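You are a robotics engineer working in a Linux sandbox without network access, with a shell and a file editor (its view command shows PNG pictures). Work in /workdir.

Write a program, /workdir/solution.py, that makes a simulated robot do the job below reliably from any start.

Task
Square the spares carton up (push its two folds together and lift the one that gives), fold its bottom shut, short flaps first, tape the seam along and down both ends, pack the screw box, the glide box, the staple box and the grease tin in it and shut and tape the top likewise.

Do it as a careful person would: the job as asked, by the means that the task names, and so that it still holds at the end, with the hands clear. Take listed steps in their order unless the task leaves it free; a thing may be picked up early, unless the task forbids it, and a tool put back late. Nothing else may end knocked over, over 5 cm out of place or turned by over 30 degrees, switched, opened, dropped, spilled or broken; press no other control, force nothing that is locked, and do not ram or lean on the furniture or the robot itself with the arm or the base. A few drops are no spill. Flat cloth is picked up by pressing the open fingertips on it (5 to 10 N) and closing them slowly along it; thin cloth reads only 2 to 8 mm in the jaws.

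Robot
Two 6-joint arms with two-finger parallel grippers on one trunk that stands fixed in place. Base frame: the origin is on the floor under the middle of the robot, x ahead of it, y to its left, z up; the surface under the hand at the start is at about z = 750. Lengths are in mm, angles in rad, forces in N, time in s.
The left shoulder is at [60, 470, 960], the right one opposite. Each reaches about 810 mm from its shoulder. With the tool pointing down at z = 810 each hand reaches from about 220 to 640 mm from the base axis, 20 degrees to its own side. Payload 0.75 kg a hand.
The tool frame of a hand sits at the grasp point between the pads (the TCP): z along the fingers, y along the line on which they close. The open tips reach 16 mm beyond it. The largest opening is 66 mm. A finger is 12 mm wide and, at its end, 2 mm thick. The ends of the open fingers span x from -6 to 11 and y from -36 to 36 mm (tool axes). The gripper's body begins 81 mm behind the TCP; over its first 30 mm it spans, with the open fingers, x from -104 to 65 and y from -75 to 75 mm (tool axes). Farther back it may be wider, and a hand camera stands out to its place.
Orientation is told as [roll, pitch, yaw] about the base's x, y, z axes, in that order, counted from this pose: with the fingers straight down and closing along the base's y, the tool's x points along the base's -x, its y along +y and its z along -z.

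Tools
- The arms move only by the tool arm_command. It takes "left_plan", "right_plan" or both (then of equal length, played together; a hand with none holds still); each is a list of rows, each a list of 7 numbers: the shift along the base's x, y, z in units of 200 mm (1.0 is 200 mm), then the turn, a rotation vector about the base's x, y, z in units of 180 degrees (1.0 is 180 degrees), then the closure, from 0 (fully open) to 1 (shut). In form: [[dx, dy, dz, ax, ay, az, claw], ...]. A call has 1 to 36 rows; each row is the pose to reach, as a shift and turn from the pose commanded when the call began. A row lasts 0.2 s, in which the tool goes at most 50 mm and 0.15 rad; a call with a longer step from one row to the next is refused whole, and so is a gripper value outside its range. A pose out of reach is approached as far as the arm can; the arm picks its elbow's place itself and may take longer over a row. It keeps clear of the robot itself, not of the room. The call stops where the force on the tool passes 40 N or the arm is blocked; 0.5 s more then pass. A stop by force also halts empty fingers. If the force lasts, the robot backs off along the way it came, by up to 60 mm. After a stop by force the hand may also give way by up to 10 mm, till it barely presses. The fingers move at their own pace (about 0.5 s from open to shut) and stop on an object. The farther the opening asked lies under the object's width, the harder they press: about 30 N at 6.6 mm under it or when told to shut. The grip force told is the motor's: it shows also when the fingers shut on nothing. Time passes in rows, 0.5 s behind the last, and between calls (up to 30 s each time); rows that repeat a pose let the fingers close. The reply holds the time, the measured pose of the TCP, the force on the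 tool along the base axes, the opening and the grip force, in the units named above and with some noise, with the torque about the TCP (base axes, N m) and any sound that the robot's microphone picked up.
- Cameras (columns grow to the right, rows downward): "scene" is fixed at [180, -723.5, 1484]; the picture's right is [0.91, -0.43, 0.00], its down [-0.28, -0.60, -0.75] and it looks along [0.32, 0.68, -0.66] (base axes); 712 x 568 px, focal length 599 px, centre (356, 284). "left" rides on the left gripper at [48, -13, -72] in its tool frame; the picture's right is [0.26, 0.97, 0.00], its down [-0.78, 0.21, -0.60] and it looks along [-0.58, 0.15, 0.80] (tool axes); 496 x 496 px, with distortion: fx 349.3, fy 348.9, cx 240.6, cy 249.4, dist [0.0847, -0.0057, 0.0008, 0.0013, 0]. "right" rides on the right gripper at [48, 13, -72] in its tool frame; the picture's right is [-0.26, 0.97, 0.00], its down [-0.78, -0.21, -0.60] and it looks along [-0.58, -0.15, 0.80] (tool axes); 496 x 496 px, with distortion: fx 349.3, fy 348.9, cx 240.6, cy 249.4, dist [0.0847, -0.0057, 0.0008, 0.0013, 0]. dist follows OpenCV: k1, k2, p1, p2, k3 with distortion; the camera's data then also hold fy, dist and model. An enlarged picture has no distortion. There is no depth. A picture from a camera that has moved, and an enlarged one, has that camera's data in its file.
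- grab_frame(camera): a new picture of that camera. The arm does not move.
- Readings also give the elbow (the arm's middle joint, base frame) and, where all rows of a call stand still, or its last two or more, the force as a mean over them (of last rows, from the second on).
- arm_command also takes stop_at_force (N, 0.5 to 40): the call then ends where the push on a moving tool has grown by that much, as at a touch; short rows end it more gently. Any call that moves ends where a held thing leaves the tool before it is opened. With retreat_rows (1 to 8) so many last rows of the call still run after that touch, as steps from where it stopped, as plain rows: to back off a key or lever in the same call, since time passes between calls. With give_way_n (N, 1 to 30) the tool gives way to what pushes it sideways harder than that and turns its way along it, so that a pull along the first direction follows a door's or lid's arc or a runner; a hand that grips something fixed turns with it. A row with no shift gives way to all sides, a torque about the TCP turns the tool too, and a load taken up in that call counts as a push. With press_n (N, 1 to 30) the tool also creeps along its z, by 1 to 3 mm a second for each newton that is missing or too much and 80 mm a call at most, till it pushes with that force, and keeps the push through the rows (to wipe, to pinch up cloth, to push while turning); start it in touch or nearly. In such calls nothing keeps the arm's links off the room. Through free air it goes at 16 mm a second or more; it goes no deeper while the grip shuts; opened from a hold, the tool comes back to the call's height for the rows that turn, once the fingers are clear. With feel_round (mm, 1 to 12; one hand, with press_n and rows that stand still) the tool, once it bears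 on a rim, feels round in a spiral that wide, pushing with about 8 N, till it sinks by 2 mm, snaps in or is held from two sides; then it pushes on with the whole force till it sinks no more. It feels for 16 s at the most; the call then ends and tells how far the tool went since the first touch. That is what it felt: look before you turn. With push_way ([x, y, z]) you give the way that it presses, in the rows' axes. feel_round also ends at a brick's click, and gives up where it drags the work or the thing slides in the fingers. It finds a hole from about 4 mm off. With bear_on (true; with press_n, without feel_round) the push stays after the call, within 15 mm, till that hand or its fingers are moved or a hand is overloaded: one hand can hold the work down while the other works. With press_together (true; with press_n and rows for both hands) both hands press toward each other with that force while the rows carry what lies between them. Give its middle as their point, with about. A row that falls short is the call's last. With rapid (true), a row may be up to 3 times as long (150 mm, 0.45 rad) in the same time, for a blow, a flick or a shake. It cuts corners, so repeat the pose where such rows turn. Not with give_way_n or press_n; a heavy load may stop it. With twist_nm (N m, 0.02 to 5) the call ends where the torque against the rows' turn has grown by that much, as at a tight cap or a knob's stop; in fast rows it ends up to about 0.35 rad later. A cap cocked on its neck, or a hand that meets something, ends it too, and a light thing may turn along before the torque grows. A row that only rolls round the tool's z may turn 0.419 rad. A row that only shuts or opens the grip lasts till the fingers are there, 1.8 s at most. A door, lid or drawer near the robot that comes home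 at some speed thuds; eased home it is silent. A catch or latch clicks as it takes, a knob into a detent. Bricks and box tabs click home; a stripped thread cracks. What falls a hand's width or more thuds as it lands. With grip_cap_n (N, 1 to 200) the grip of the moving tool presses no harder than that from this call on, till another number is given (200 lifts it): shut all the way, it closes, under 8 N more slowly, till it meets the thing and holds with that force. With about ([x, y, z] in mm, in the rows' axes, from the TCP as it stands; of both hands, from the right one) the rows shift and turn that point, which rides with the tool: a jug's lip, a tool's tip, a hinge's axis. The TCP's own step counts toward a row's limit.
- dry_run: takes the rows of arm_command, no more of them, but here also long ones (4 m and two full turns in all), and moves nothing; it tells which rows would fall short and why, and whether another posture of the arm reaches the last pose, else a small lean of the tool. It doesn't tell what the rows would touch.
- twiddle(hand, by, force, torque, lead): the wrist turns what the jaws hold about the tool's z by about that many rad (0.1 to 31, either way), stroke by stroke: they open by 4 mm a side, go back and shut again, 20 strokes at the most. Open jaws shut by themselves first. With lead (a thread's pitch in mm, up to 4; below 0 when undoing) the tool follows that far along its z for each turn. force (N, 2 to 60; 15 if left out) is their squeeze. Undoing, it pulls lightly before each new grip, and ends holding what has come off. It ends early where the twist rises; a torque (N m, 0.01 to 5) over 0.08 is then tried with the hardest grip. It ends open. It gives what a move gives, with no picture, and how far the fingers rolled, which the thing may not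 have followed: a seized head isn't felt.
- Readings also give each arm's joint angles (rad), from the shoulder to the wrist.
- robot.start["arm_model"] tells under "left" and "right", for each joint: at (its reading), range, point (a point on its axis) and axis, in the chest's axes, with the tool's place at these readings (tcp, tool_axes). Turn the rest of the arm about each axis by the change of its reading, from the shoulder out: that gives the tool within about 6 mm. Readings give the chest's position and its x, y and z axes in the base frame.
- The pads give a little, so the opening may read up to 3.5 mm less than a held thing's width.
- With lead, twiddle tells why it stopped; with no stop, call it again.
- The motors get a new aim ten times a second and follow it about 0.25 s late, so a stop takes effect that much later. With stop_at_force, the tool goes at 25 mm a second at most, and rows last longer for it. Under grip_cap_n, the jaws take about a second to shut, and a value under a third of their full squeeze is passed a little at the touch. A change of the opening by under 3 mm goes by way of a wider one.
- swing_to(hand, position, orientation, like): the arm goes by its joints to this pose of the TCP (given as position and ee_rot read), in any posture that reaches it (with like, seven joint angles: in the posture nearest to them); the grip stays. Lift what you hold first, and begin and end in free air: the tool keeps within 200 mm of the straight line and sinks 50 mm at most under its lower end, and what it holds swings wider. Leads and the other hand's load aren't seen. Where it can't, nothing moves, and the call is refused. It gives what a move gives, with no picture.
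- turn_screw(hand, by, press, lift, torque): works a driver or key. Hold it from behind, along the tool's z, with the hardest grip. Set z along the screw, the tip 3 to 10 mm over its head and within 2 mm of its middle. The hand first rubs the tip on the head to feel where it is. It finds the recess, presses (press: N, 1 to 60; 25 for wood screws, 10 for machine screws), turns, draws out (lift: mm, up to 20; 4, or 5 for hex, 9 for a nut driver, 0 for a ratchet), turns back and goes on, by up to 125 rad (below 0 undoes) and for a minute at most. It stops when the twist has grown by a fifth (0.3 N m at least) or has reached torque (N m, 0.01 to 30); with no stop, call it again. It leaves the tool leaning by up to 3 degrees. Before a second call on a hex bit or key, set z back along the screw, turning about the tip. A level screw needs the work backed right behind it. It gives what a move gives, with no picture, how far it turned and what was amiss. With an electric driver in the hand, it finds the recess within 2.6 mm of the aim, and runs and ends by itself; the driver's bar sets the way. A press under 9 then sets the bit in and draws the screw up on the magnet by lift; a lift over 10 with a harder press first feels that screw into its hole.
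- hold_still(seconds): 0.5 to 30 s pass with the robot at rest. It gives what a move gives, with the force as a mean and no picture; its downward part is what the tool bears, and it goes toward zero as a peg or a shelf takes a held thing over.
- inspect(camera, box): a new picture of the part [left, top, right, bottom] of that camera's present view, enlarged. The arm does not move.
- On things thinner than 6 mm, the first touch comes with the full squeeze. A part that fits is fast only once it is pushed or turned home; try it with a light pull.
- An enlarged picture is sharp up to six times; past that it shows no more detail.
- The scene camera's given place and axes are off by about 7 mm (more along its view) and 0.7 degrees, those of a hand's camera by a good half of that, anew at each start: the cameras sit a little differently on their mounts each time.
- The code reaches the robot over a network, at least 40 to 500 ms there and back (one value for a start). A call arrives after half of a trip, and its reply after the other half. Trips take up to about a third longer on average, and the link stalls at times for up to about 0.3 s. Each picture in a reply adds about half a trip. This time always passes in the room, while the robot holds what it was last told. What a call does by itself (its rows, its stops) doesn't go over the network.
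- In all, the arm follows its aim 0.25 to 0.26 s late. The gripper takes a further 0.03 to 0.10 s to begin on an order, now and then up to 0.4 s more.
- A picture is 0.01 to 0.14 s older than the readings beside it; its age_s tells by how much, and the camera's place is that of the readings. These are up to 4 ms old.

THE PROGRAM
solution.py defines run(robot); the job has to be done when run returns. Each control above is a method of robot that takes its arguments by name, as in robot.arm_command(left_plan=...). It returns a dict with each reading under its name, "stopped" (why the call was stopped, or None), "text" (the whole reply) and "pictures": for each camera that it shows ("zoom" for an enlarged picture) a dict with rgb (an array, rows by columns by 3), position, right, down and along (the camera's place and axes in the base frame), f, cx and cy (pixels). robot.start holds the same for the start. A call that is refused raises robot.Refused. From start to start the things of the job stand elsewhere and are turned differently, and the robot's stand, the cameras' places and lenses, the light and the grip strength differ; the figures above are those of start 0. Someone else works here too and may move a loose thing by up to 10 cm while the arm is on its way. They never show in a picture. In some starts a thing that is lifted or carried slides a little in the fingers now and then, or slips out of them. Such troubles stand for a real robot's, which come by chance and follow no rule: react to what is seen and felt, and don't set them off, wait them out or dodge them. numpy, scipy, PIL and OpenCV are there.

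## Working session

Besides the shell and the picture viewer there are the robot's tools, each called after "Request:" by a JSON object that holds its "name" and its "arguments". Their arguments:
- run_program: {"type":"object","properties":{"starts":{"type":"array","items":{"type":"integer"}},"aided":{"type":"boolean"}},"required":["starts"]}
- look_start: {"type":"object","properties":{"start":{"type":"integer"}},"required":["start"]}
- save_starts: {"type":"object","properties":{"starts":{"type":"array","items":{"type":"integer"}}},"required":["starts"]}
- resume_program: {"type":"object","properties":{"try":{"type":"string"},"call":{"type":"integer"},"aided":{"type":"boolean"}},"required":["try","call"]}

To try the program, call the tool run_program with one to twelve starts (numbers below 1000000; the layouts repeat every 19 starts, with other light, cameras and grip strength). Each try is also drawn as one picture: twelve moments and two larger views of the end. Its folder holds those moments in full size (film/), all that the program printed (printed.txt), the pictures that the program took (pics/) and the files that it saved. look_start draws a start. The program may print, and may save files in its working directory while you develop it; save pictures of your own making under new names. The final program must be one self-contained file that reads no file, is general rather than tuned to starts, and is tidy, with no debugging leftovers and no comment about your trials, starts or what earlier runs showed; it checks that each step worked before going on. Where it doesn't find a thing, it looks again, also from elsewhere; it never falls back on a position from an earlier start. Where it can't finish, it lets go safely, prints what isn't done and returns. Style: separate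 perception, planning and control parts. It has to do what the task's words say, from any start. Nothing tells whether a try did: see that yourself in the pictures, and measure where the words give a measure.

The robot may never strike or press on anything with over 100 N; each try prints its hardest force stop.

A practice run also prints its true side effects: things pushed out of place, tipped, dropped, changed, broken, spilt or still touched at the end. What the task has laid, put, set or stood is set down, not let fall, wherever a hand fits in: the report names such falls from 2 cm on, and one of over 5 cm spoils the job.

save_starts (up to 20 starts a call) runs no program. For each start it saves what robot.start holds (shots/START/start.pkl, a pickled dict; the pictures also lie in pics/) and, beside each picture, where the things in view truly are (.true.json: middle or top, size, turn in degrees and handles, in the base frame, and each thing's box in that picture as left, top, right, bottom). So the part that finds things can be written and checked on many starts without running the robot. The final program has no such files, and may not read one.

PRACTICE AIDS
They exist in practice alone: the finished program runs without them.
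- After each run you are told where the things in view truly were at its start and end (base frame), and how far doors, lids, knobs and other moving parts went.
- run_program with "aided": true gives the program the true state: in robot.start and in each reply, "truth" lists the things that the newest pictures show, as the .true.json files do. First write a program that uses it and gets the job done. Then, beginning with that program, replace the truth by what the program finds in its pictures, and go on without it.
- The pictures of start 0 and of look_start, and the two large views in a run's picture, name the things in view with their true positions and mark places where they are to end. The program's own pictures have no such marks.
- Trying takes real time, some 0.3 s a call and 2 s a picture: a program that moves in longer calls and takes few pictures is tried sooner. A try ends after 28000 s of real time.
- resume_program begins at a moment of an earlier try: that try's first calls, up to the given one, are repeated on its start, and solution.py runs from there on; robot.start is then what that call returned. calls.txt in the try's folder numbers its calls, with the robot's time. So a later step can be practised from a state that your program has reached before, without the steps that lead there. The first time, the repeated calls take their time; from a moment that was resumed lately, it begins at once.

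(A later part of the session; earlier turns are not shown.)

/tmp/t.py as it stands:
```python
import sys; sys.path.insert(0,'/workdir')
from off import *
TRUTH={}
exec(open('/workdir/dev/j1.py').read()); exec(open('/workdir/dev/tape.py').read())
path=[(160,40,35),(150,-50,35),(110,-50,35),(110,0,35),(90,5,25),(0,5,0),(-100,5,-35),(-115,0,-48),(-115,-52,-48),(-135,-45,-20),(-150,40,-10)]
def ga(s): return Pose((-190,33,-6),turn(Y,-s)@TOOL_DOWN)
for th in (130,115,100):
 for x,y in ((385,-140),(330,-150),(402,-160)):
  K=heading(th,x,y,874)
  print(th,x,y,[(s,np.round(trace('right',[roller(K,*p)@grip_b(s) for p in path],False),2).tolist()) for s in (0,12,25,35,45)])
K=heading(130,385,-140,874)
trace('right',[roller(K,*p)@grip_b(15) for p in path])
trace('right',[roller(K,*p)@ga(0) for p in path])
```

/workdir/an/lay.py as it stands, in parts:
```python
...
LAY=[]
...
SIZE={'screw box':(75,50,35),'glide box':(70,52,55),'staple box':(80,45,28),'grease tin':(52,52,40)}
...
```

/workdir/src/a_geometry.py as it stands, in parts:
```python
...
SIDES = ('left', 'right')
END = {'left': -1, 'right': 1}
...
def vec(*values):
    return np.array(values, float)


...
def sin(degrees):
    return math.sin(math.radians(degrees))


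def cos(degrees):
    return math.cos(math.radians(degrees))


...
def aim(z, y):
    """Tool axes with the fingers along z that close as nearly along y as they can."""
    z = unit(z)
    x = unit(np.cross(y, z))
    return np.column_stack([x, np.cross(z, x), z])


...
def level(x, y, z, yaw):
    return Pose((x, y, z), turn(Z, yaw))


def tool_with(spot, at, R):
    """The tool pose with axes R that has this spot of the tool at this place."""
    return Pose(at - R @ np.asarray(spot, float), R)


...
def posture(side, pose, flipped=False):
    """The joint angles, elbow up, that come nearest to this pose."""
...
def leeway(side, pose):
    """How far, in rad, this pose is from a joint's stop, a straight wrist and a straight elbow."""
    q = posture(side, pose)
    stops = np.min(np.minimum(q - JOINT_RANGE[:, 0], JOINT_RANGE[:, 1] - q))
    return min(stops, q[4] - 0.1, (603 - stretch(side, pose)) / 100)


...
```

```bash
cd /workdir && cat src/b_camera.py dev/dbg.py dev/t.py dev/s1.py dev/s2.py
```

```text
# ======================================================================================
# Perception: cameras and their calibration
# ======================================================================================

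def read_pose(reply, side):
    R = Rotation.from_euler('xyz', reply[side + '_ee_rot']).as_matrix() @ TOOL_DOWN
    return Pose(reply[side + '_position'], R)


def joint_angles(reply, side):
    return np.delete(np.array(reply[side + '_joint angles'], float), 2)


class Picture:
    """A picture with its camera; eye is the camera's pose (x right, y down, z along the view)."""

    def __init__(self, data, camera):
        self.rgb, self.camera = np.ascontiguousarray(data['rgb'][:, :, :3]), camera
        self.focal, self.centre = vec(data['f'], data.get('fy', data['f'])), vec(data['cx'], data['cy'])
        self.dist = np.array(data['dist'] if data.get('dist') is not None else np.zeros(5), float)
        axes = np.column_stack([data['right'], data['down'], data['along']])
        self.told = self.eye = Pose(data['position'], Rotation.from_matrix(axes).as_matrix())

    def project(self, points):
        """Pixel places of points in the base frame; NaN for those behind the camera."""
        q = (np.asarray(points, float) - self.eye.p) @ self.eye.R
        depth = np.where(q[..., 2] > 5, q[..., 2], np.nan)
        x, y = q[..., 0] / depth, q[..., 1] / depth
        k1, k2, p1, p2, _ = self.dist
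        r = x * x + y * y
        gain = 1 + k1 * np.minimum(r, 2) + k2 * np.minimum(r, 2) ** 2
        bent = np.stack([x * gain + 2 * p1 * x * y + p2 * (r + 2 * x * x), y * gain + p1 * (r + 2 * y * y) + 2 * p2 * x * y], -1)
        return bent * self.focal + self.centre - 0.5

    def sight(self, pixels):
        """Directions through these pixels, in the camera's axes."""
        flat = (np.asarray(pixels, float).reshape(-1, 1, 2) + 0.5 - self.centre) / self.focal
        flat = cv2.undistortPoints(flat, np.eye(3), self.dist)[:, 0]
        return unit(np.c_[flat, np.ones(len(flat))])

    def on_plane(self, pixels, z):
        rays = self.sight(pixels) @ self.eye.R.T
        return self.eye.p + rays * ((z - self.eye.p[2]) / rays[:, 2:])


class Calibration:
    """The zero errors of the joints and the mounting errors of the cameras."""

    ARM_SPREAD = np.r_[np.radians([1.2, 0.35, 0.35, 3, 2, 4]), [4] * 3, np.radians([0.4] * 3)]
    SPREAD = np.r_[ARM_SPREAD, ARM_SPREAD, [8] * 3, np.radians([0.7] * 3)]

    def __init__(self, start):
        self.errors = np.zeros(30)
        self.mount = {s: read_pose(start, s).inv() @ Picture(start['pictures'][s], s).told for s in SIDES}

    def zero(self, side):
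        return self.errors[12 * SIDES.index(side):][:6]

    def eye(self, picture):
        if picture.camera not in SIDES:
            return picture.told @ Pose(self.errors[24:27], spin(self.errors[27:]))
        side = picture.camera
        joints = posture(side, picture.told @ self.mount[side].inv())
        seat = self.errors[12 * SIDES.index(side) + 6:]
        return forward(side, joints + self.zero(side)) @ self.mount[side] @ Pose(seat[:3], spin(seat[3:6]))

    @staticmethod
    def _features(picture):
        grey = cv2.cvtColor(picture.rgb, cv2.COLOR_RGB2GRAY)
        grey = (255 * (grey / 255.0) ** 0.7).astype(np.uint8)
        spots, looks = cv2.SIFT_create(2500, contrastThreshold=0.015).detectAndCompute(grey, None)
        if looks is None or len(spots) < 2:
            return np.zeros((2, 3)) + Z, np.zeros((2, 128), np.float32)
        return picture.sight(np.array([s.pt for s in spots]) - 0.25), np.sqrt(looks / looks.sum(1, keepdims=True))

    @staticmethod
    def _skew(base, u, v):
        """The angle by which two rays from the ends of a base line miss each other."""
        spread = np.sum(np.cross(base, u) ** 2 + np.cross(base, v) ** 2, -1)
        return np.sum(base * np.cross(u, v), -1) / np.sqrt(spread + 1e-9)

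    def _match(self, first, second, features_1, features_2):
        likeness = features_1[1] @ features_2[1].T
        best, back = likeness.argmax(1), likeness.argmax(0)
        distance = np.sqrt(np.maximum(2 + 2 * np.partition(-likeness, 1, axis=1)[:, :2], 0))
        sure = np.flatnonzero((back[best] == np.arange(len(best))) & (distance[:, 0] < 0.78 * distance[:, 1]))
        u, v = features_1[0][sure], features_2[0][best[sure]]
        skew = self._skew(second.told.p - first.told.p, u @ first.told.R.T, v @ second.told.R.T)
        near = (np.abs(skew) < 0.1) & (np.linalg.norm(u - v, axis=1) > 0.01)
        u, v = u[near], v[near]
        if len(u) >= 12:
            _, fits = cv2.findEssentialMat(u[:, :2] / u[:, 2:], v[:, :2] / v[:, 2:], np.eye(3), cv2.RANSAC, 0.99, 0.004, 300)
            if fits is not None and fits.sum() >= 10:
                keep = np.flatnonzero(fits)
                keep = keep[::len(keep) // 60 + 1]
                return u[keep], v[keep]
        return u[:0], v[:0]

    def fit(self, pictures):
        """Fits the errors to what the pictures have in common. Returns how unsure the hands' places remain (mm)."""
        features = [self._features(p) for p in pictures]
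        pairs = [(i, j, *self._match(pictures[i], pictures[j], features[i], features[j]))
                 for i in range(len(pictures)) for j in range(i) if pictures[i].told.gap(pictures[j].told)[0] > 25]
        first, second = (np.concatenate([np.full(len(p[2]), p[k]) for p in pairs]) for k in (0, 1))
        u, v = (np.concatenate([p[k] for p in pairs]) for k in (2, 3))

        def misses(x):
            self.errors = x * self.SPREAD
            eyes = [self.eye(p) for p in pictures]
            place, axes = np.array([e.p for e in eyes]), np.array([e.R for e in eyes])
            return 350 * self._skew(place[second] - place[first], np.einsum('nij,nj->ni', axes[first], u),
                                    np.einsum('nij,nj->ni', axes[second], v))

        x = np.zeros(30)
        for scale in np.r_[np.geomspace(12, 0.5, 12), [0.5] * 4]:
            miss = misses(x)
            slope = np.column_stack([(misses(x + 1e-4 * e) - miss) / 1e-4 for e in np.eye(30)])
            weighted = slope.T / (4 * scale ** 2 + 4 * miss ** 2)
            sureness = weighted @ slope + np.eye(30)
            x -= np.linalg.solve(sureness, weighted @ miss + x)
        self.errors = x * self.SPREAD
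        for picture in pictures:
            picture.eye = self.eye(picture)
        doubt = (np.sqrt(np.diag(np.linalg.inv(sureness))) * self.SPREAD)[:24].reshape(2, 12)
        return np.linalg.norm(doubt[:, :5] * [500, 500, 350, 200, 200], axis=1).max()


import pickle
LOG = open('log.txt', 'w')
def log(*a):
    print(*a, file=LOG, flush=True)
def r1(v):
    return np.round(np.asarray(v, float), 1).tolist()
def r0(v):
    return ','.join('%d' % round(x) for x in v)
def note(A, tag, sides=SIDES):
    r = A.last
    s = '%s t=%.0f' % (tag, r['t'])
    for h in sides:
        m, c = A.pose(h), A.command(h)
        s += ' | %s p=%s e=%s a=%.1f F=%s o=%.1f' % (h[0], r0(m.p), r0(m.p - c.p), np.degrees(m.gap(c)[1]), r0(A.force(h)), A.opening(h))
    log(s)
TRUTH = {}
def snap(A, tag='', cam='scene', box=None):
    pic = A.look(cam, box); r = Ear.last
    snap.n = getattr(snap, 'n', 0) + 1
    cv2.imwrite('v%02d_%s.jpg' % (snap.n, tag), pic.rgb[:, :, ::-1], [1, 92])
    now = {t['name'].replace('spares carton ', ''): t for t in r.get('truth', [])}
    s = ' '.join('%s=%.0f' % (''.join(w[0] for w in n.split()), t['now']) for n, t in sorted(now.items()) if 'now' in t and (abs(t['now']) > 4 and 'flap' in n or n == 'left wall'))
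    for n in ('spares carton', 'red tape gun'):
        if n in now: s += ' | %s %s y%d t%s' % (n[-3:], r0(now[n]['centre']), now[n]['yaw'], now[n]['tilt'])
    log('  snap', snap.n, tag, s)
    return pic
def around(A, p, r):
    c = around.cam; u, v = c.project(p); k = c.focal[0] * r / np.linalg.norm(p - c.eye.p)
    return [max(0, u - k), max(0, v - k * .8), min(712, u + k), min(568, v + k * .8)]
def begin(robot, errors=None):
    E = Ear(robot); E.start = dict(robot.start)
    if 'left_position' not in E.start: E.start.update(robot.hold_still(seconds=.5))
    if 'left' not in E.start.get('pictures', {}) or 'right' not in E.start['pictures']:
        E.start['pictures'] = {s: robot.grab_frame(camera=s)['pictures'][s] for s in SIDES}
    A = Ear.A = Arms(E)
    Ear.take(robot.start)
    if errors is not None:
        A.calibration.errors = np.array(errors)
    pickle.dump(E.start, open('start.pkl', 'wb'))
    A.claw = {s: 0.0 if A.opening(s) > 60 else 1.0 for s in SIDES}
    around.cam = A.look('scene')
    return A
class Ear:
    def __init__(self, robot): self.r = robot; self.start = robot.start; self.Refused = robot.Refused
    @staticmethod
    def take(r): TRUTH.update({t['name'].replace('spares carton ', ''): t for t in r.get('truth', [])})
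    def __getattr__(self, name):
        f = getattr(self.r, name)
        def call(**k):
            out = Ear.last = f(**k); Ear.take(out)
            rec = {a: b for a, b in out.items() if a != 'text'}
            if 'pictures' in rec: rec['pictures'] = {n: {**p, 'rgb': cv2.imencode('.png', p['rgb'])[1]} for n, p in rec['pictures'].items()}
            with open('rec.pkl', 'ab') as fh:
                pickle.dump((name, k, rec, {s: (c.p, c.R) for s, c in Ear.A.sent.items()}, Ear.A.calibration.errors), fh)
            for l in out['text'].split('\n'):
                if l.startswith('heard'): log('      ~', '%.1f' % out['t'], l)
            if out.get('stopped'): log('      ! stopped', str(out['stopped'])[:90])
            if any('out of reach' in key for key in out): log('      ! out of reach')
            return out
        return call
def flat_truth():
    c = TRUTH['spares carton']; return level(*c['centre'][:2], TABLE, c['yaw'])
def box_truth():
    c = TRUTH['spares carton']; a = turn(Z, c['yaw']) @ X
    lw = TRUTH['left wall']; d = vec(*lw['centre']) - vec(*c['centre'])
    if d @ a > 0: a = -a
    n = np.cross(Z, a); n *= np.sign(n @ d)
    t = lw['now']
    p = vec(*c['centre']) + 76.75 * (n * sin(t) + a * cos(t))
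    return Pose(p, np.column_stack([a, np.cross(Z, a), Z]))
def kpose(K): return '%s yaw %.0f' % (r0(K.p), K.yaw)
def calibrated(robot):
    A = begin(robot); pics, doubt = survey(A); log('CAL %.2f' % doubt, np.round(A.calibration.errors, 5).tolist()); around.cam = pics[-1]
    return A
def square(A, C, lean=24, swing=0):
    u, v = C.R[:, 0], C.R[:, 1]
    box = around(A, C @ vec(20, 0, 60), 290)
    eL, eR = vec(3, -2, 16), vec(3, -33, 16)
    def L(a, z, t=lean):
        return tool_with(eL + [-6 * np.sign(swing), 0, 0], C @ vec(a, 0, z), turn(Z, swing) @ turn(v, -t) @ aim(-Z, -u))
    def R(a, z, t=18):
        return tool_with(eR, C @ vec(a, 0, z), turn(v, t) @ aim(-Z, -u))
    tip = lambda: np.array([C.inv() @ (A.pose('left') @ (eL + [-6 * np.sign(swing), 0, 0])), C.inv() @ (A.pose('right') @ eR)])
    A.reach(L(-124, 170), R(274, 170), claw={'left': 1}); snap(A, 'L', 'left'); snap(A, 'R', 'right')
    A.move(L(-122, 20), R(272, 20), step=25); log('above', r1(tip()))
    A.move(L(-122, -10), R(272, -10), step=8, hold=1); note(A, 'floor')
    zl, zr = tip()[:, 2]; log('floor', r1(tip())); zl -= 4 * sin(lean); zr -= .6; z0 = vec(0, 0, 1) * [[zl], [zr]]
    A.move(L(-120, zl + 12), R(270, zr + 18), step=10)
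    A.track([L(-115, zl + 4.2)], [R(265, zr + 9.3)], again=3, tol=.9, gain=.7, step=5); log(r1(tip() - z0))
    A.track([L(-109, zl + 4.2)], [R(259, zr + 9.3)], gain=.7, step=4, free=u); log(r1(tip() - z0))
    for d in (12, 24, 36):
        A.track([L(-109 + d, zl + 4.2)], [R(259 - d * 1.15, zr + 9.3)], step=4, free=u, hold=2); note(A, 'push'); log(r1(tip() - z0))
    A.go('right', A.command('right') + 60 * Z - 4 * u, step=4, hold=2); snap(A, 'lift', box=box); log(r1(tip() - z0))
    if TRUTH['left wall']['now'] < 6: return
    def corner(d, push, rise, lean=18):
        return R(112 + 150 * cos(d) - push, zr + 150 * sin(d) + rise, lean)
    ds = np.linspace(35, 75, 5)
    A.move([L(-102, zl + 3, lean + (35 - lean) * (d - 35) / 40) for d in ds], [corner(d, 8, 7 - (d - 35) / 8, 18 - (d - 35) / 5) for d in ds], step=10, hold=1); note(A, '75'); snap(A, '75', box=box); log(r1(tip() - z0))
    A.go('right', corner(78, 8, -16, 9), step=10, hold=1); note(A, 'press'); log(r1(tip() - z0))
    A.go('left', [L(-130, 40, 35), L(-260, 230, 35)])
    for top in (110, 135):
        A.go('right', [corner(d, 4, -16 + max(0, d - 110) * .2, 9) for d in np.linspace(top - 25, top, 4)], step=10, hold=2); note(A, str(top), ['right']); snap(A, str(top), box=box); log(r1(tip() - z0))
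    A.go('right', [corner(d, 0, 10 + (135 - d), 9) for d in np.linspace(135, 90, 5)], step=12, hold=4); snap(A, 'rel', box=box)
    return True
def run(robot):
    A = calibrated(robot); C = flat_truth(); log(kpose(C))
    square(A, C, 22, 25 if C.p[0] < 400 else 0)
def run(robot):
    A = calibrated(robot); C = flat_truth(); log(kpose(C))
    u, v = C.R[:, 0], C.R[:, 1]; lean = 24
    box = around(A, C @ vec(70, 0, 30), 260)
    eL, eR = vec(3, -2, 16), vec(3, -33, 16)
    L = lambda a, z, t=lean: tool_with(eL, C @ vec(a, 0, z), turn(v, -t) @ aim(-Z, -u))
    R = lambda a, z, t=22: tool_with(eR, C @ vec(a, 0, z), turn(v, t) @ aim(-Z, -u))
    tip = lambda: np.array([C.inv() @ (A.pose('left') @ eL), C.inv() @ (A.pose('right') @ eR)])
    A.reach(L(-124, 170), R(274, 170), claw={'left': 1})
    A.move(L(-122, 20), R(272, 20), step=25); log('above', r1(tip()))
    for z in (6, 2, 0, -2, -4, -7):
        A.move(L(-122, z + 1.6), R(272, z + .7), step=5, hold=2); note(A, 'floor'); log(z, r1(tip() - vec(0, 0, 1) * [[1.6], [.7]]))
        if z == -4: z0 = tip() * Z - vec(0, 0, 1) * [[1.6], [.7]]
    (_, _, zl), (_, _, zr) = z0
    for hl, hr, F in ((3, 9, 8), (3, 9, 14), (3, 9, 20), (3, 9, 27), (0, 9, 14), (0, 9, 22), (5, 9, 20), (3, 7, 20), (3, 11, 20)):
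        C = flat_truth(); u, v = C.R[:, 0], C.R[:, 1]
        A.move(L(-120, zl + 12), R(270, zr + 18), step=10)
        A.track([L(-115, zl + hl)], [R(265, zr + hr)], again=3 if hl else 0, tol=.8, gain=.7, step=5); log('TRY', hl, hr, F, r1(tip() - z0))
        l, r = A.command('left') + 5 * u, A.command('right') - 6 * u
        A.move(l, r, step=3); log('   ', r1(tip() - z0))
        P = lambda f, up=0: (pushing('left', l, f * u, eL), pushing('right', r + up * Z, -f * u, eR))
        A.move(*zip(*[P(f) for f in np.linspace(0, F, 8)]), step=8, hold=2); note(A, '    push'); log('   ', r1(tip() - z0), r1(A.last['right_moment']))
        A.move(*P(F, 14), step=3, hold=1); log('   ', r1(tip() - z0)); snap(A, 'lift', box=box); log('    wall', TRUTH['left wall']['now'], 'tilt', TRUTH['spares carton']['tilt'])
        A.move(*zip(P(F * .7, 5), P(F * .4), P(0)), step=8)
        A.move(l - 10 * u + 3 * Z, r + 12 * u, step=8); A.look('scene', box); log('    rest', TRUTH['left wall']['now'])
```

```bash
cd /workdir && cat dev/j1.py dev/k1.py dev/k3.py dev/tape.py dev/k7.py dev/e9.py dev/sq.py dev/box.py; cat an/lay.py
```

```text
def heading(theta, x, y, z):
    return Pose((x, y, z), turn(Z, theta - 180))
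def box_frame():
    c = TRUTH['spares carton']; a = turn(Z, c['yaw']) @ X
    lw = TRUTH['left wall']; d = vec(*lw['centre']) - vec(*c['centre'])
    if d @ a > 0: a = -a
    n = np.cross(Z, a); n *= np.sign(n @ d)
    t = math.radians(lw['now'])
    p = vec(*c['centre']) + 76.75 * (n * math.sin(t) + a * math.cos(t))
    return Pose(p, np.column_stack([a, np.cross(Z, a), Z]))
def kpose(K): return '%s th%.0f' % (r0(K.p), math.degrees(math.atan2(K.R[1, 0], K.R[0, 0])) + 180)
END = {'left': -1, 'right': 1}
def clasp(K, side, gap, psi=0, lam=35):
    a = -K.R[:, 0] * END[side]
    e = K.R @ vec(0, math.sin(math.radians(psi)), math.cos(math.radians(psi)))
    z = a * math.cos(math.radians(lam)) - e * math.sin(math.radians(lam))
    return tips_at(K.p - a * gap, aim(z, np.cross(e, a)))
def finger(K, side, at, lean, roll=0, tip=0, swing=0, tilt=0):
    """at: (toward own end, toward own long flap, up). roll lifts the finger on the own flap's side."""
    m = END[side]; a = turn(Z, swing) @ K.R[:, 0] * -m
    z = a * math.sin(math.radians(lean)) - Z * math.cos(math.radians(lean))
    R = aim(z, np.cross(Z, a)) @ turn(Z, roll) @ turn(Y, -tilt)
    return Pose(K @ vec(m * at[0], -m * at[1], at[2]) - R @ vec(3, tip, 16), R)
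def pair(A, ws, **o):
    return A.move([w[0] for w in ws], [w[1] for w in ws], **o)
def reach_both(A, l, r, **o):
    return A.move(by_joints('left', A.cmd['left'], l), by_joints('right', A.cmd['right'], r), **o)
def tiplog(A, K, y=0):
    log('    tips', [r0(K.inv() @ (A.pose(s) @ vec(3, y, 16))) for s in SIDES])
def adjust(A, K, W, lam=55):
    P = lambda K, g, up=0: [clasp(K, s, g, 0, lam) + up * Z for s in SIDES]
    box = around(A, K.p + vec(0, 0, 20), 260)
    reach_both(A, *P(K, 165, 110), claw={'left': 0, 'right': 0})
    pair(A, [P(K, 140, 8)], hold=1); note(A, 'near'); tiplog(A, K)
    pair(A, [P(K, 108, 8)], step=10, hold=1); note(A, 'sq'); tiplog(A, K)
    pair(A, [P(K, 108, 40)] + [P(K.toward(W, s), 108, 40) for s in np.linspace(0, 1, 7)[1:]], step=15, twist=.06, hold=1); note(A, 'moved'); tiplog(A, W); snap(A, 'moved', box=box)
    pair(A, [P(W, 108, 2)], step=8, hold=1); note(A, 'down'); tiplog(A, W)
    pair(A, [P(W, 145, 2), P(W, 155, 80)], step=12, hold=1); snap(A, 'off', box=box); log(kpose(box_frame()), 'want', kpose(W))
def both(A, ws, **o):
    return A.track([w[0] for w in ws], [w[1] for w in ws], **o)
def shorts(A, K, box):
    F = lambda a, z, lean, tip=33, tilt=12: [finger(K, s, (a, -16, z), lean, 90, tip, 0, tilt) for s in SIDES]
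    return F
def fold_shorts(A, K, box):
    F = shorts(A, K, box)
    reach_both(A, *F(150, 150, 32), claw={'left': 0, 'right': 0})
    both(A, [F(135, 108, 30), F(100, 106, 28), F(70, 92, 24), F(66, 60, 18), F(66, 8, 15)], step=14); note(A, 'short'); tiplog(A, K, 33); snap(A, 'short', box=box)
    A.move(*F(107, 0, 14, 0), step=8, claw={'left': .72, 'right': .72}, hold=3); note(A, 'pinch'); tiplog(A, K); snap(A, 'pinch', box=box)
    A.move(*F(72, 25, 15), step=10, claw={'left': 0, 'right': 0})
    pair(A, [F(72, 75, 24), F(85, 150, 34)], step=30); snap(A, 'up', box=box)
def arc(K, b, r=62):
    return [finger(K, s, (-6 + max(b, 0) / 6, 77 - r * math.sin(math.radians(b)), 50 + r * math.cos(math.radians(b))), 50) for s in SIDES]
def fold_longs(A, K, box):
    reach_both(A, *[p + 60 * Z for p in arc(K, -26)], claw={'left': 1, 'right': 1})
    both(A, [arc(K, -22)], again=1); note(A, 'pre')
    for b in (20, 50, 80, 108):
        pair(A, [arc(K, b - 15), arc(K, b)], step=8, hold=1); note(A, 'in'); tiplog(A, K); snap(A, 'in', box=box)
    pair(A, [[finger(K, s, (25, 30, 130), 50) for s in SIDES]], step=20, hold=1)
def gun(p, n, d, phi):
    c, s = math.cos(math.radians(phi)), math.sin(math.radians(phi))
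    Xg = -n * c + d * s; Yg = -n * s - d * c
    return Pose(p, np.column_stack([Xg, Yg, np.cross(Xg, Yg)]))
def grip_b(s): return Pose((-200, 33, -4), turn(Y, -s) @ turn(Z, 180) @ TOOL_DOWN)
def roller(K, a, z, lean, w=0):
    """z: height of the roller's middle over the top; lean > 0 has the handle toward the right end."""
    return gun(K @ vec(a, w, 51.5 + z), Z, -K.R[:, 0], lean)
def reach(A, side, pose, **o):
    return A.go(side, by_joints(side, A.cmd[side], pose), **o)
def gun_true(A, K, H):
    g = TRUTH['red tape gun']; G = A.pose('right') @ H.inv()
    c, h = G.inv() @ vec(*g['centre']) - vec(-141.5, 50.5, 0), G.inv() @ vec(*g['handles'][0]) - vec(-234.5, 33, 0)
    log('    read roller', r0(K.inv() @ G.p - vec(0, 0, 51.5)), 'true~', r0(K.inv() @ (G @ (c + (c - h) * 1.5)) - vec(0, 0, 51.5)), 'centre', r0(c), 'handle', r0(h), 'M', r1(A.last['right_moment']))
def hold_seam(A, K):
    reach(A, 'left', finger(K, 'left', (25, 0, 135), 44), claw={'left': 0})
    A.track(left=[finger(K, 'left', (25, 0, z), 44) for z in (120, 80, 55)], step=12, free=Z)
    A.go('left', A.cmd['left'] - 32 * Z, step=10, hold=1); note(A, 'hold', ['left']); tiplog(A, K)
def take_gun(A, G):
    P = G @ grip_b(8)
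    reach(A, 'right', P + 120 * Z, claw={'right': 0})
    A.track(right=[P + 45 * Z, P + 15 * Z, P], step=12, again=1)
    A.grip('right', 1, hold=5, grip_cap_n=12); note(A, 'grip', ['right'])
    C = A.cmd['right']; nose = G @ vec(0, 0, -29)
    A.go('right', [Pose(C.turned(G.R[:, 1], d, nose).p, C.R) for d in (15, 30, 45)] + [Pose(C.turned(G.R[:, 1], 45, nose).p + 50 * Z, C.R)], step=15, hold=3); note(A, 'droop', ['right'])
    A.grip('right', 1, hold=3, grip_cap_n=200); note(A, 'firm', ['right'])
def true_gun(A, H):
    from scipy.optimize import least_squares
    g = TRUTH['red tape gun']; G = A.pose('right') @ H.inv()
    def make(x): return Pose(G.p + x[:3], Rotation.from_rotvec(x[3:] / 100).as_matrix() @ G.R)
    def res(x):
        T = make(x); yaw = math.radians(g['yaw'])
        return np.r_[T @ vec(-141.5, 50.5, 0) - g['centre'], T @ vec(-234.5, 33, 0) - g['handles'][0], math.degrees(math.acos(T.R[2, 2])) - g['tilt'],
                     57 * (T.R[1, 0] * math.cos(yaw) - T.R[0, 0] * math.sin(yaw)), x[3:] * .03]
    return make(least_squares(res, np.zeros(6)).x)
def gun_log(A, K, H):
    T = K.inv() @ true_gun(A, H); z = T.R[:, 2]
    log('    TRUE roller', r0(T.p - vec(0, 0, 51.5)), 'lean %.0f yaw %.1f tilt %.1f' % (math.degrees(math.atan2(-T.R[0, 0], -T.R[2, 0])), math.degrees(math.asin(z[0])), math.degrees(math.asin(z[2]))), 'read', r0(K.inv() @ (A.pose('right') @ H.inv()).p - vec(0, 0, 51.5)))
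def run(robot):
    A = begin(robot); A.claw = {'left': 0, 'right': 1}
    K = box_frame(); log(kpose(K)); box = around(A, K.p + vec(0, 0, 30), 220)
    H = Pose((-3, -2, -8)) @ grip_b(50); u = K.R[:, 0]
    def go(ws, free=None, pic=True, fix=False, **o):
        nonlocal H
        ok = A.track(right=[roller(K, *w) @ H for w in ws], free=free, step=10, **o); note(A, str(ws[-1]), ['right'])
        if pic: snap(A, 'go', box=box); gun_log(A, K, H)
        if fix: H = true_gun(A, H).inv() @ A.pose('right')
        assert ok
    go([(150, -20, 38), (142, -58, 38)], again=1, fix=True)
    go([(142, -60, 38)], again=2, pic=False)
    go([(115, -60, 38), (95, -60, 38)], u)
    go([(95, -40, 38), (95, -15, 38), (100, 5, 38)], u)
    go([(112, 22, 35), (108, 38, 32)], u)
    go([(88, 36, 28)], again=1)
    go([(88, 5, 25), (85, -12, 25)], Z)
    snap(A, 'cam', 'left')
    go([(70, -12, 20), (45, -12, 12), (25, -12, 8)], Z)
    snap(A, 'cam', 'left')
    A.go('left', [A.pose('left') + 30 * Z, finger(K, 'left', (75, 45, 100), 45, 0, 0, -40), finger(K, 'left', (70, 60, 75), 45, 0, 0, -60)], claw={'left': 1})
    A.track(left=[finger(K, 'left', (70, 60, z), 45, 0, 0, -60) for z in (70, 55)], step=12, free=Z)
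    A.go('left', A.cmd['left'] - 32 * Z, step=10, hold=1); note(A, 'hold', ['left']); tiplog(A, K); snap(A, 'side', box=box)
    go([(0, -12, 0), (-30, -12, -10), (-60, -12, -20), (-90, -12, -30)], Z)
    go([(-112, -8, -42), (-122, -10, -48)], Z)
    go([(-112, -22, -48), (-100, -35, -48)], u)
    go([(-98, -62, -48)], u)
    go([(-105, -62, -32), (-125, -55, -15)], u)
    go([(-155, -20, -15), (-150, 50, -5)])
def both(A, L, R, tol=1.5, tries=3):
    for _ in range(tries):
        ms = {s: p.p - A.pose(s).p for s, p in zip(SIDES, (L, R))}
        if max(np.linalg.norm(m) for m in ms.values()) < tol: break
        A.move(A.cmd['left'] + ms['left'], A.cmd['right'] + ms['right'], step=8, hold=1)
def stand(A):
    C = frame(); u, v = C.R[:, 0], C.R[:, 1]
    K = Pose(C @ vec(75 * math.cos(math.radians(TRUTH['left wall']['now'])), 0, 80), C.R)
    box = around(A, K.p + vec(0, 0, 50), 240)
    P = lambda K, g, psi: [clasp(K, s, g, psi, 35, -1) for s in SIDES]
    l, r = P(K, 165, -45)
    A.move(by_joints('left', A.cmd['left'], l + 130 * Z) + [l], by_joints('right', A.cmd['right'], r + 130 * Z) + [r], hold=1, claw={'left': 0, 'right': 0}); note(A, 'pre')
    def go(*ks, **o):
        w = [P(*k) for k in ks]
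        A.move([a for a, b in w], [b for a, b in w], **o)
        log('  ', [r1(ks[-1][0].inv() @ (A.pose(s) @ vec(0, 0, 16))) for s in SIDES])
    go((K, 122, -45), step=10, hold=1); note(A, 'near'); snap(A, 'L', 'left'); snap(A, 'R', 'right')
    G = 108
    go((K, G, -45), step=10, hold=1); note(A, 'sq'); snap(A, 'L', 'left'); snap(A, 'R', 'right')
    M = Pose((390, -110, 925), C.R)
    go((K + 60 * Z, G, -45), step=15, hold=1); note(A, 'lift'); snap(A, 'lift', box=box)
    for k in range(3):
        go(*[((K + 60 * Z).toward(M, min(1, 2 * s)), G, -45 + 90 * s) for s in np.linspace(k / 3, (k + 1) / 3, 5)[1:]], hold=1); note(A, 'turned'); snap(A, 'turned', box=box)
    snap(A, 'L', 'left'); snap(A, 'R', 'right')
    go((M - 58 * Z, G, 45), step=10, hold=1); note(A, 'down'); snap(A, 'down', box=box)
    go((M - 58 * Z, 150, 45), step=10, hold=4); note(A, 'off')
    A.move(A.cmd['left'] + vec(-60, 100, 100), A.cmd['right'] + vec(-60, -100, 100)); snap(A, 'end', box=box)
    log(TRUTH['spares carton'], TRUTH['inside'] if 'inside' in TRUTH else '')
def run(robot):
    A = begin(robot); A.claw['left'] = 1
    stand(A)
def clasp(K, side, gap, psi, lam=40, flip=1):
    """K: x along the carton (to the right), z up at psi=0."""
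    a = K.R[:, 0] * (1 if side == 'left' else -1)
    e = K.R @ vec(0, math.sin(math.radians(psi)), math.cos(math.radians(psi)))
    z = a * math.cos(math.radians(lam)) - e * math.sin(math.radians(lam))
    R = aim(z, np.cross(e, a) * flip)
    return tips_at(K.p - a * gap, R)
def box_frame():
    """x along the seam to the right, y to the far side, z up; origin at the middle of the walls."""
    c = TRUTH['spares carton']; a = turn(Z, c['yaw']) @ X
    w = turn(Z, c['yaw'] + TRUTH['left wall']['now'] * (1 if c['centre'][0] < TRUTH['left wall']['centre'][0] else -1)) @ X
    p = vec(*c['centre']) + 76.75 * w
    return Pose(p, np.column_stack([a * -np.sign(a[1]), w * np.sign(w[0]), Z]))
def finger(K, side, at, lean, across=False):
    a, w = K.R[:, 0] * (1 if side == 'left' else -1), K.R[:, 1]
    z = a * math.sin(math.radians(lean)) - Z * math.cos(math.radians(lean))
    return tips_at(K @ vec(*at), aim(z, np.cross(a, Z) if across else -K.R[:, 0]))
exec(open('/workdir/lib.py').read())
LAY=[]
for n in range(19):
    T={}
    for f in glob.glob(f'shots/{n}/pics/*.true.json'):
        j=json.load(open(f)); j=j if isinstance(j,list) else j.get('things',j)
        T.update({t['name'].replace('spares carton ',''):t for t in j})
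    if 'spares carton' not in T: T['spares carton']=dict(centre=[445,-66,752],yaw=-93)
    LAY.append(T)
SIZE={'screw box':(75,50,35),'glide box':(70,52,55),'staple box':(80,45,28),'grease tin':(52,52,40)}
HANDPTS=np.array([(x,y,z) for x in (-33,0,38) for y in np.linspace(-75,75,9) for z in (-78,-103)]+[(65,y,z) for y in (-25,0,25) for z in (-72,-95)]+[(-108,y,z) for y in (-25,25) for z in (-100,-143)]+[(x,y,z) for x in (-35,35) for y in (-35,35) for z in (-140,-200,-240)])
def item_clear(T,P,extra=()):
    pts=P@np.vstack([HANDPTS,*extra]); best=999
    for n,s in SIZE.items():
        t=T[n]; q=level(*t['centre'],t['yaw']).inv()@pts; d=np.abs(q)-np.array(t['size'])/2
        best=min(best,(np.linalg.norm(np.maximum(d,0),axis=1)+np.minimum(d.max(1),0)).min())
    return best
if __name__=='__main__' and len(sys.argv)>1:
  print(LAY[0]['glide box'],LAY[0]['picking tray'])
  for n,T in enumerate(LAY):
    c=T['spares carton']; C=level(*c['centre'][:2],750,c['yaw']); u,v=C.R[:,0],C.R[:,1]; out=[]
    for t in (30,25,20):
        P=tool_with(vec(3,-2,16),C@vec(-118,0,0),turn(v,-t)@aim(-Z,-u)); out.append('%4.0f %4.0f |'%(item_clear(T,P),stretch('left',P)))
    g=T.get('red tape gun'); s=T.get('screw'); l=T.get('carton leaflet')
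    print(n,c['centre'][:2],c['yaw'],*out,'lw',(C.inv()@T['left wall']['centre']).round() if 'left wall' in T else '', 'gun',g and (g['centre'],g['yaw']),'tray',T['picking tray']['centre'][:2],T['picking tray']['yaw'],'leaf',l and l['centre'][:2])
```

View /workdir/start0/pics/000_scene.png

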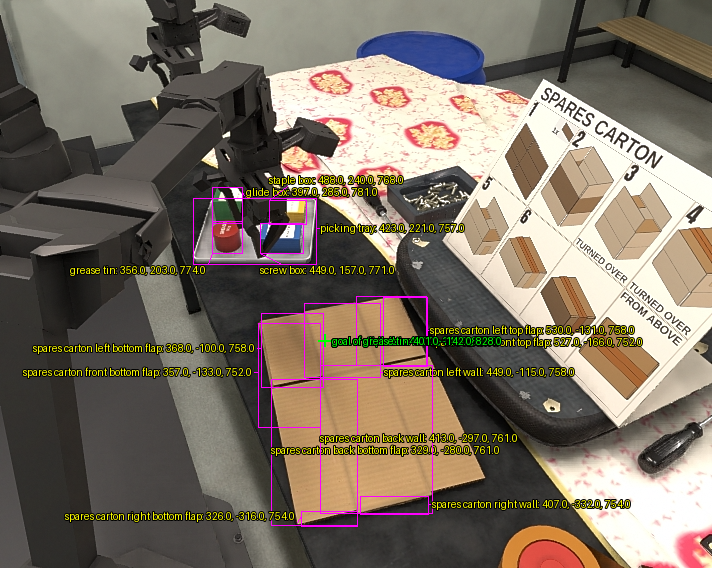

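```bash
cd /workdir && cat > an/roll.py <<'EOF'
exec(open('/workdir/an/lay.py').read().split("if __name__")[0])
def clasp(K, side, gap, psi, lam=35):
    inward = -END[side] * K.R[:, 0]
    out = K.R @ vec(0, sin(psi), cos(psi))
    return tool_with((3, 0, 16), K.p - gap * inward, aim(inward * cos(lam) - out * sin(lam), np.cross(out, inward)))
for nm,K in (('lie 430,-200',level(430,-200,828,-90)),('lie 330,0',level(330,0,828,-90)),('lie 442,-150',level(442,-150,828,-101)),('lie 445,-66',level(445,-66,828,-93)),('work 402',level(402,-150,874,-50)),('work 330',level(330,-150,874,-50)),('work 390 -200',level(390,-200,874,-50)),('up 402',level(402,-150,798,-50)),('up 330',level(330,-150,798,-50))):
    for psi in (-45,0,45):
        s=''
        for side in SIDES:
            P=clasp(K,side,113,psi); s+=' %s lee %.2f q=%s w=%s'%(side[0],leeway(side,P),posture(side,P),(P@vec(0,0,-200)).round())
        print(nm,psi,s)
P=clasp(level(400,-100,828,-90),'left',113,0); print(P.R)
for n,T in enumerate(LAY):
    print(n,{k:(np.round(T[k]['centre']).astype(int).tolist()) for k in T if k in ('carton leaflet','red tape gun')}, [k for k in T if 'flap' not in k and 'wall' not in k and k not in SIZE and k not in('carton leaflet','red tape gun','spares carton','picking tray')])
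print(LAY[0]['carton leaflet'],LAY[0]['glide box'],LAY[0]['picking tray'])
EOF
python3 an/roll.py
```

```text
lie 430,-200 -45  l lee 0.28 q=[0.94 0.81 1.53 2.69 0.38 2.61] w=[341.  88. 917.] r lee 0.45 q=[-0.06  0.46  2.36  1.81  1.05  2.6 ] w=[ 341. -488.  917.]
lie 430,-200 0  l lee 0.33 q=[ 0.8   0.89  1.19  1.22  0.65 -1.65] w=[430.  88. 954.] r lee 0.62 q=[-0.05  0.49  2.02  1.15  1.12 -2.43] w=[ 430. -488.  954.]
lie 430,-200 45  l lee -0.08 q=[ 0.69  1.3   0.5   1.2   1.27 -0.8 ] w=[519.  88. 917.] r lee 0.45 q=[-0.04  0.77  1.61  0.93  1.58 -1.6 ] w=[ 519. -488.  917.]
lie 330,0 -45  l lee 0.28 q=[0.79 0.43 2.45 2.77 0.91 2.36] w=[241. 288. 917.] r lee 0.28 q=[0.79 0.43 2.45 2.77 0.91 2.36] w=[ 241. -288.  917.]
lie 330,0 0  l lee 0.57 q=[ 0.59  0.4   2.2   1.72  0.76 -2.48] w=[330. 288. 954.] r lee 0.57 q=[ 0.59  0.4   2.2   1.72  0.76 -2.48] w=[ 330. -288.  954.]
lie 330,0 45  l lee 0.57 q=[ 0.47  0.65  1.87  1.33  1.23 -1.6 ] w=[419. 288. 917.] r lee 0.57 q=[ 0.47  0.65  1.87  1.33  1.23 -1.6 ] w=[ 419. -288.  917.]
lie 442,-150 -45  l lee 0.01 q=[0.74 0.81 1.53 2.03 0.57 3.04] w=[409. 150. 917.] r lee 0.61 q=[0.22 0.42 2.49 2.36 0.98 2.43] w=[ 299. -416.  917.]
lie 442,-150 0  l lee 0.25 q=[ 0.66  0.97  1.05  1.11  0.96 -1.71] w=[497. 133. 954.] r lee 0.58 q=[ 0.11  0.41  2.19  1.46  0.9  -2.47] w=[ 387. -433.  954.]
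lie 442,-150 45  l lee -0.31 q=[ 0.59  1.35  0.39  1.15  1.56 -0.86] w=[585. 116. 917.] r lee 0.54 q=[ 0.05  0.68  1.82  1.15  1.37 -1.61] w=[ 475. -450.  917.]
lie 445,-66 -45  l lee 0.34 q=[0.66 0.64 1.91 2.36 0.67 2.71] w=[371. 226. 917.] r lee 0.49 q=[0.41 0.49 2.27 2.33 0.87 2.56] w=[ 341. -349.  917.]
lie 445,-66 0  l lee 0.51 q=[ 0.56  0.71  1.56  1.32  0.83 -2.01] w=[460. 222. 954.] r lee 0.69 q=[ 0.3   0.53  1.95  1.4   0.89 -2.3 ] w=[ 430. -354.  954.]
lie 445,-66 45  l lee 0.19 q=[ 0.48  1.03  1.04  1.19  1.4  -1.17] w=[549. 217. 917.] r lee 0.42 q=[ 0.24  0.8   1.54  1.15  1.4  -1.45] w=[ 519. -358.  917.]
work 402 -45  l lee 0.54 q=[ 1.38  0.68  1.59 -1.6   0.85  1.26] w=[148.  13. 963.] r lee -0.07 q=[0.09 0.67 1.61 1.16 1.41 3.12] w=[ 519. -428.  963.]
work 402 0  l lee 0.17 q=[ 1.2   0.51  1.75 -1.79  0.27  1.99] w=[ 217.   71. 1000.] r lee 0.39 q=[ 0.19  0.83  1.15  0.81  1.71 -2.2 ] w=[ 587. -371. 1000.]
work 402 45  l lee 0.40 q=[ 0.99  0.55  1.85  2.44  0.5  -1.76] w=[285. 128. 963.] r lee -0.13 q=[ 0.26  1.27  0.39  0.88  2.31 -1.26] w=[ 656. -313.  963.]
work 330 -45  l lee 0.56 q=[ 1.53  0.66  1.63 -1.52  0.97  1.29] w=[ 76.  13. 963.] r lee 0.08 q=[0.11 0.5  1.94 1.2  1.33 2.97] w=[ 447. -428.  963.]
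work 330 0  l lee 0.30 q=[ 1.36  0.46  1.85 -1.73  0.4   2.04] w=[ 145.   71. 1000.] r lee 0.61 q=[ 0.22  0.61  1.57  0.81  1.55 -2.33] w=[ 515. -371. 1000.]
work 330 45  l lee 0.26 q=[ 1.15  0.47  2.    2.79  0.51 -2.03] w=[213. 128. 963.] r lee 0.16 q=[ 0.29  0.93  1.09  0.73  2.04 -1.54] w=[ 584. -313.  963.]
work 390 -200 -45  l lee 0.41 q=[ 1.42  0.81  1.32 -1.46  0.89  1.09] w=[136. -37. 963.] r lee -0.01 q=[-0.02  0.64  1.68  1.1   1.47  3.06] w=[ 507. -478.  963.]
work 390 -200 0  l lee 0.22 q=[ 1.26  0.63  1.54 -1.41  0.32  1.63] w=[ 205.   21. 1000.] r lee 0.46 q=[ 0.1   0.76  1.28  0.75  1.73 -2.3 ] w=[ 575. -421. 1000.]
work 390 -200 45  l lee 0.29 q=[ 1.07  0.63  1.68  2.48  0.39 -1.74] w=[273.  78. 963.] r lee -0.09 q=[ 0.18  1.17  0.61  0.75  2.29 -1.44] w=[ 644. -363.  963.]
up 402 -45  l lee 0.36 q=[ 1.38  0.86  1.56 -1.73  0.87  1.46] w=[148.  13. 887.] r lee 0.07 q=[0.09 0.85 1.58 1.19 1.35 2.98] w=[ 519. -428.  887.]
up 402 0  l lee 0.25 q=[ 1.2   0.69  1.76 -2.29  0.35  2.51] w=[217.  71. 924.] r lee 0.25 q=[ 0.19  0.97  1.15  0.8   1.61 -2.3 ] w=[ 587. -371.  924.]
up 402 45  l lee 0.46 q=[ 0.99  0.75  1.82  2.59  0.63 -1.94] w=[285. 128. 887.] r lee -0.18 q=[ 0.26  1.4   0.39  0.8   2.23 -1.38] w=[ 656. -313.  887.]
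up 330 -45  l lee 0.38 q=[ 1.53  0.84  1.6  -1.62  0.97  1.47] w=[ 76.  13. 887.] r lee 0.26 q=[0.11 0.71 1.91 1.25 1.27 2.79] w=[ 447. -428.  887.]
up 330 0  l lee 0.37 q=[ 1.36  0.65  1.85 -2.12  0.47  2.46] w=[145.  71. 924.] r lee 0.45 q=[ 0.22  0.77  1.58  0.82  1.44 -2.45] w=[ 515. -371.  924.]
up 330 45  l lee 0.17 q=[ 1.15  0.69  1.97  2.88  0.69 -2.12] w=[213. 128. 887.] r lee 0.14 q=[ 0.29  1.08  1.05  0.69  1.95 -1.63] w=[ 584. -313.  887.]
[[-0.    1.    0.  ]
 [ 0.57  0.   -0.82]
 [-0.82  0.   -0.57]]
0 {} ['inside']
1 {} ['inside', 'cross-head screwdriver']
2 {} ['inside', 'screw']
3 {} ['inside']
4 {} ['inside']
5 {} ['inside', 'cross-head screwdriver', 'screw']
6 {} ['inside', 'screw']
7 {} ['inside', 'screw']
8 {} ['inside', 'screw']
9 {'carton leaflet': [670, -110, 963]} ['inside']
10 {} ['inside', 'screw']
11 {} ['inside', 'screw', 'cross-head screwdriver']
12 {} ['inside', 'cross-head screwdriver']
13 {} ['inside', 'screw']
14 {'carton leaflet': [670, -110, 963]} ['inside']
15 {} ['inside']
16 {} ['inside', 'screw']
17 {} ['inside', 'screw']
18 {} ['inside', 'screw']Traceback (most recent call last):
  File "/workdir/an/roll.py", line 15, in <module>
    print(LAY[0]['carton leaflet'],LAY[0]['glide box'],LAY[0]['picking tray'])
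          ~~~~~~^^^^^^^^^^^^^^^^^^
KeyError: 'carton leaflet'
```

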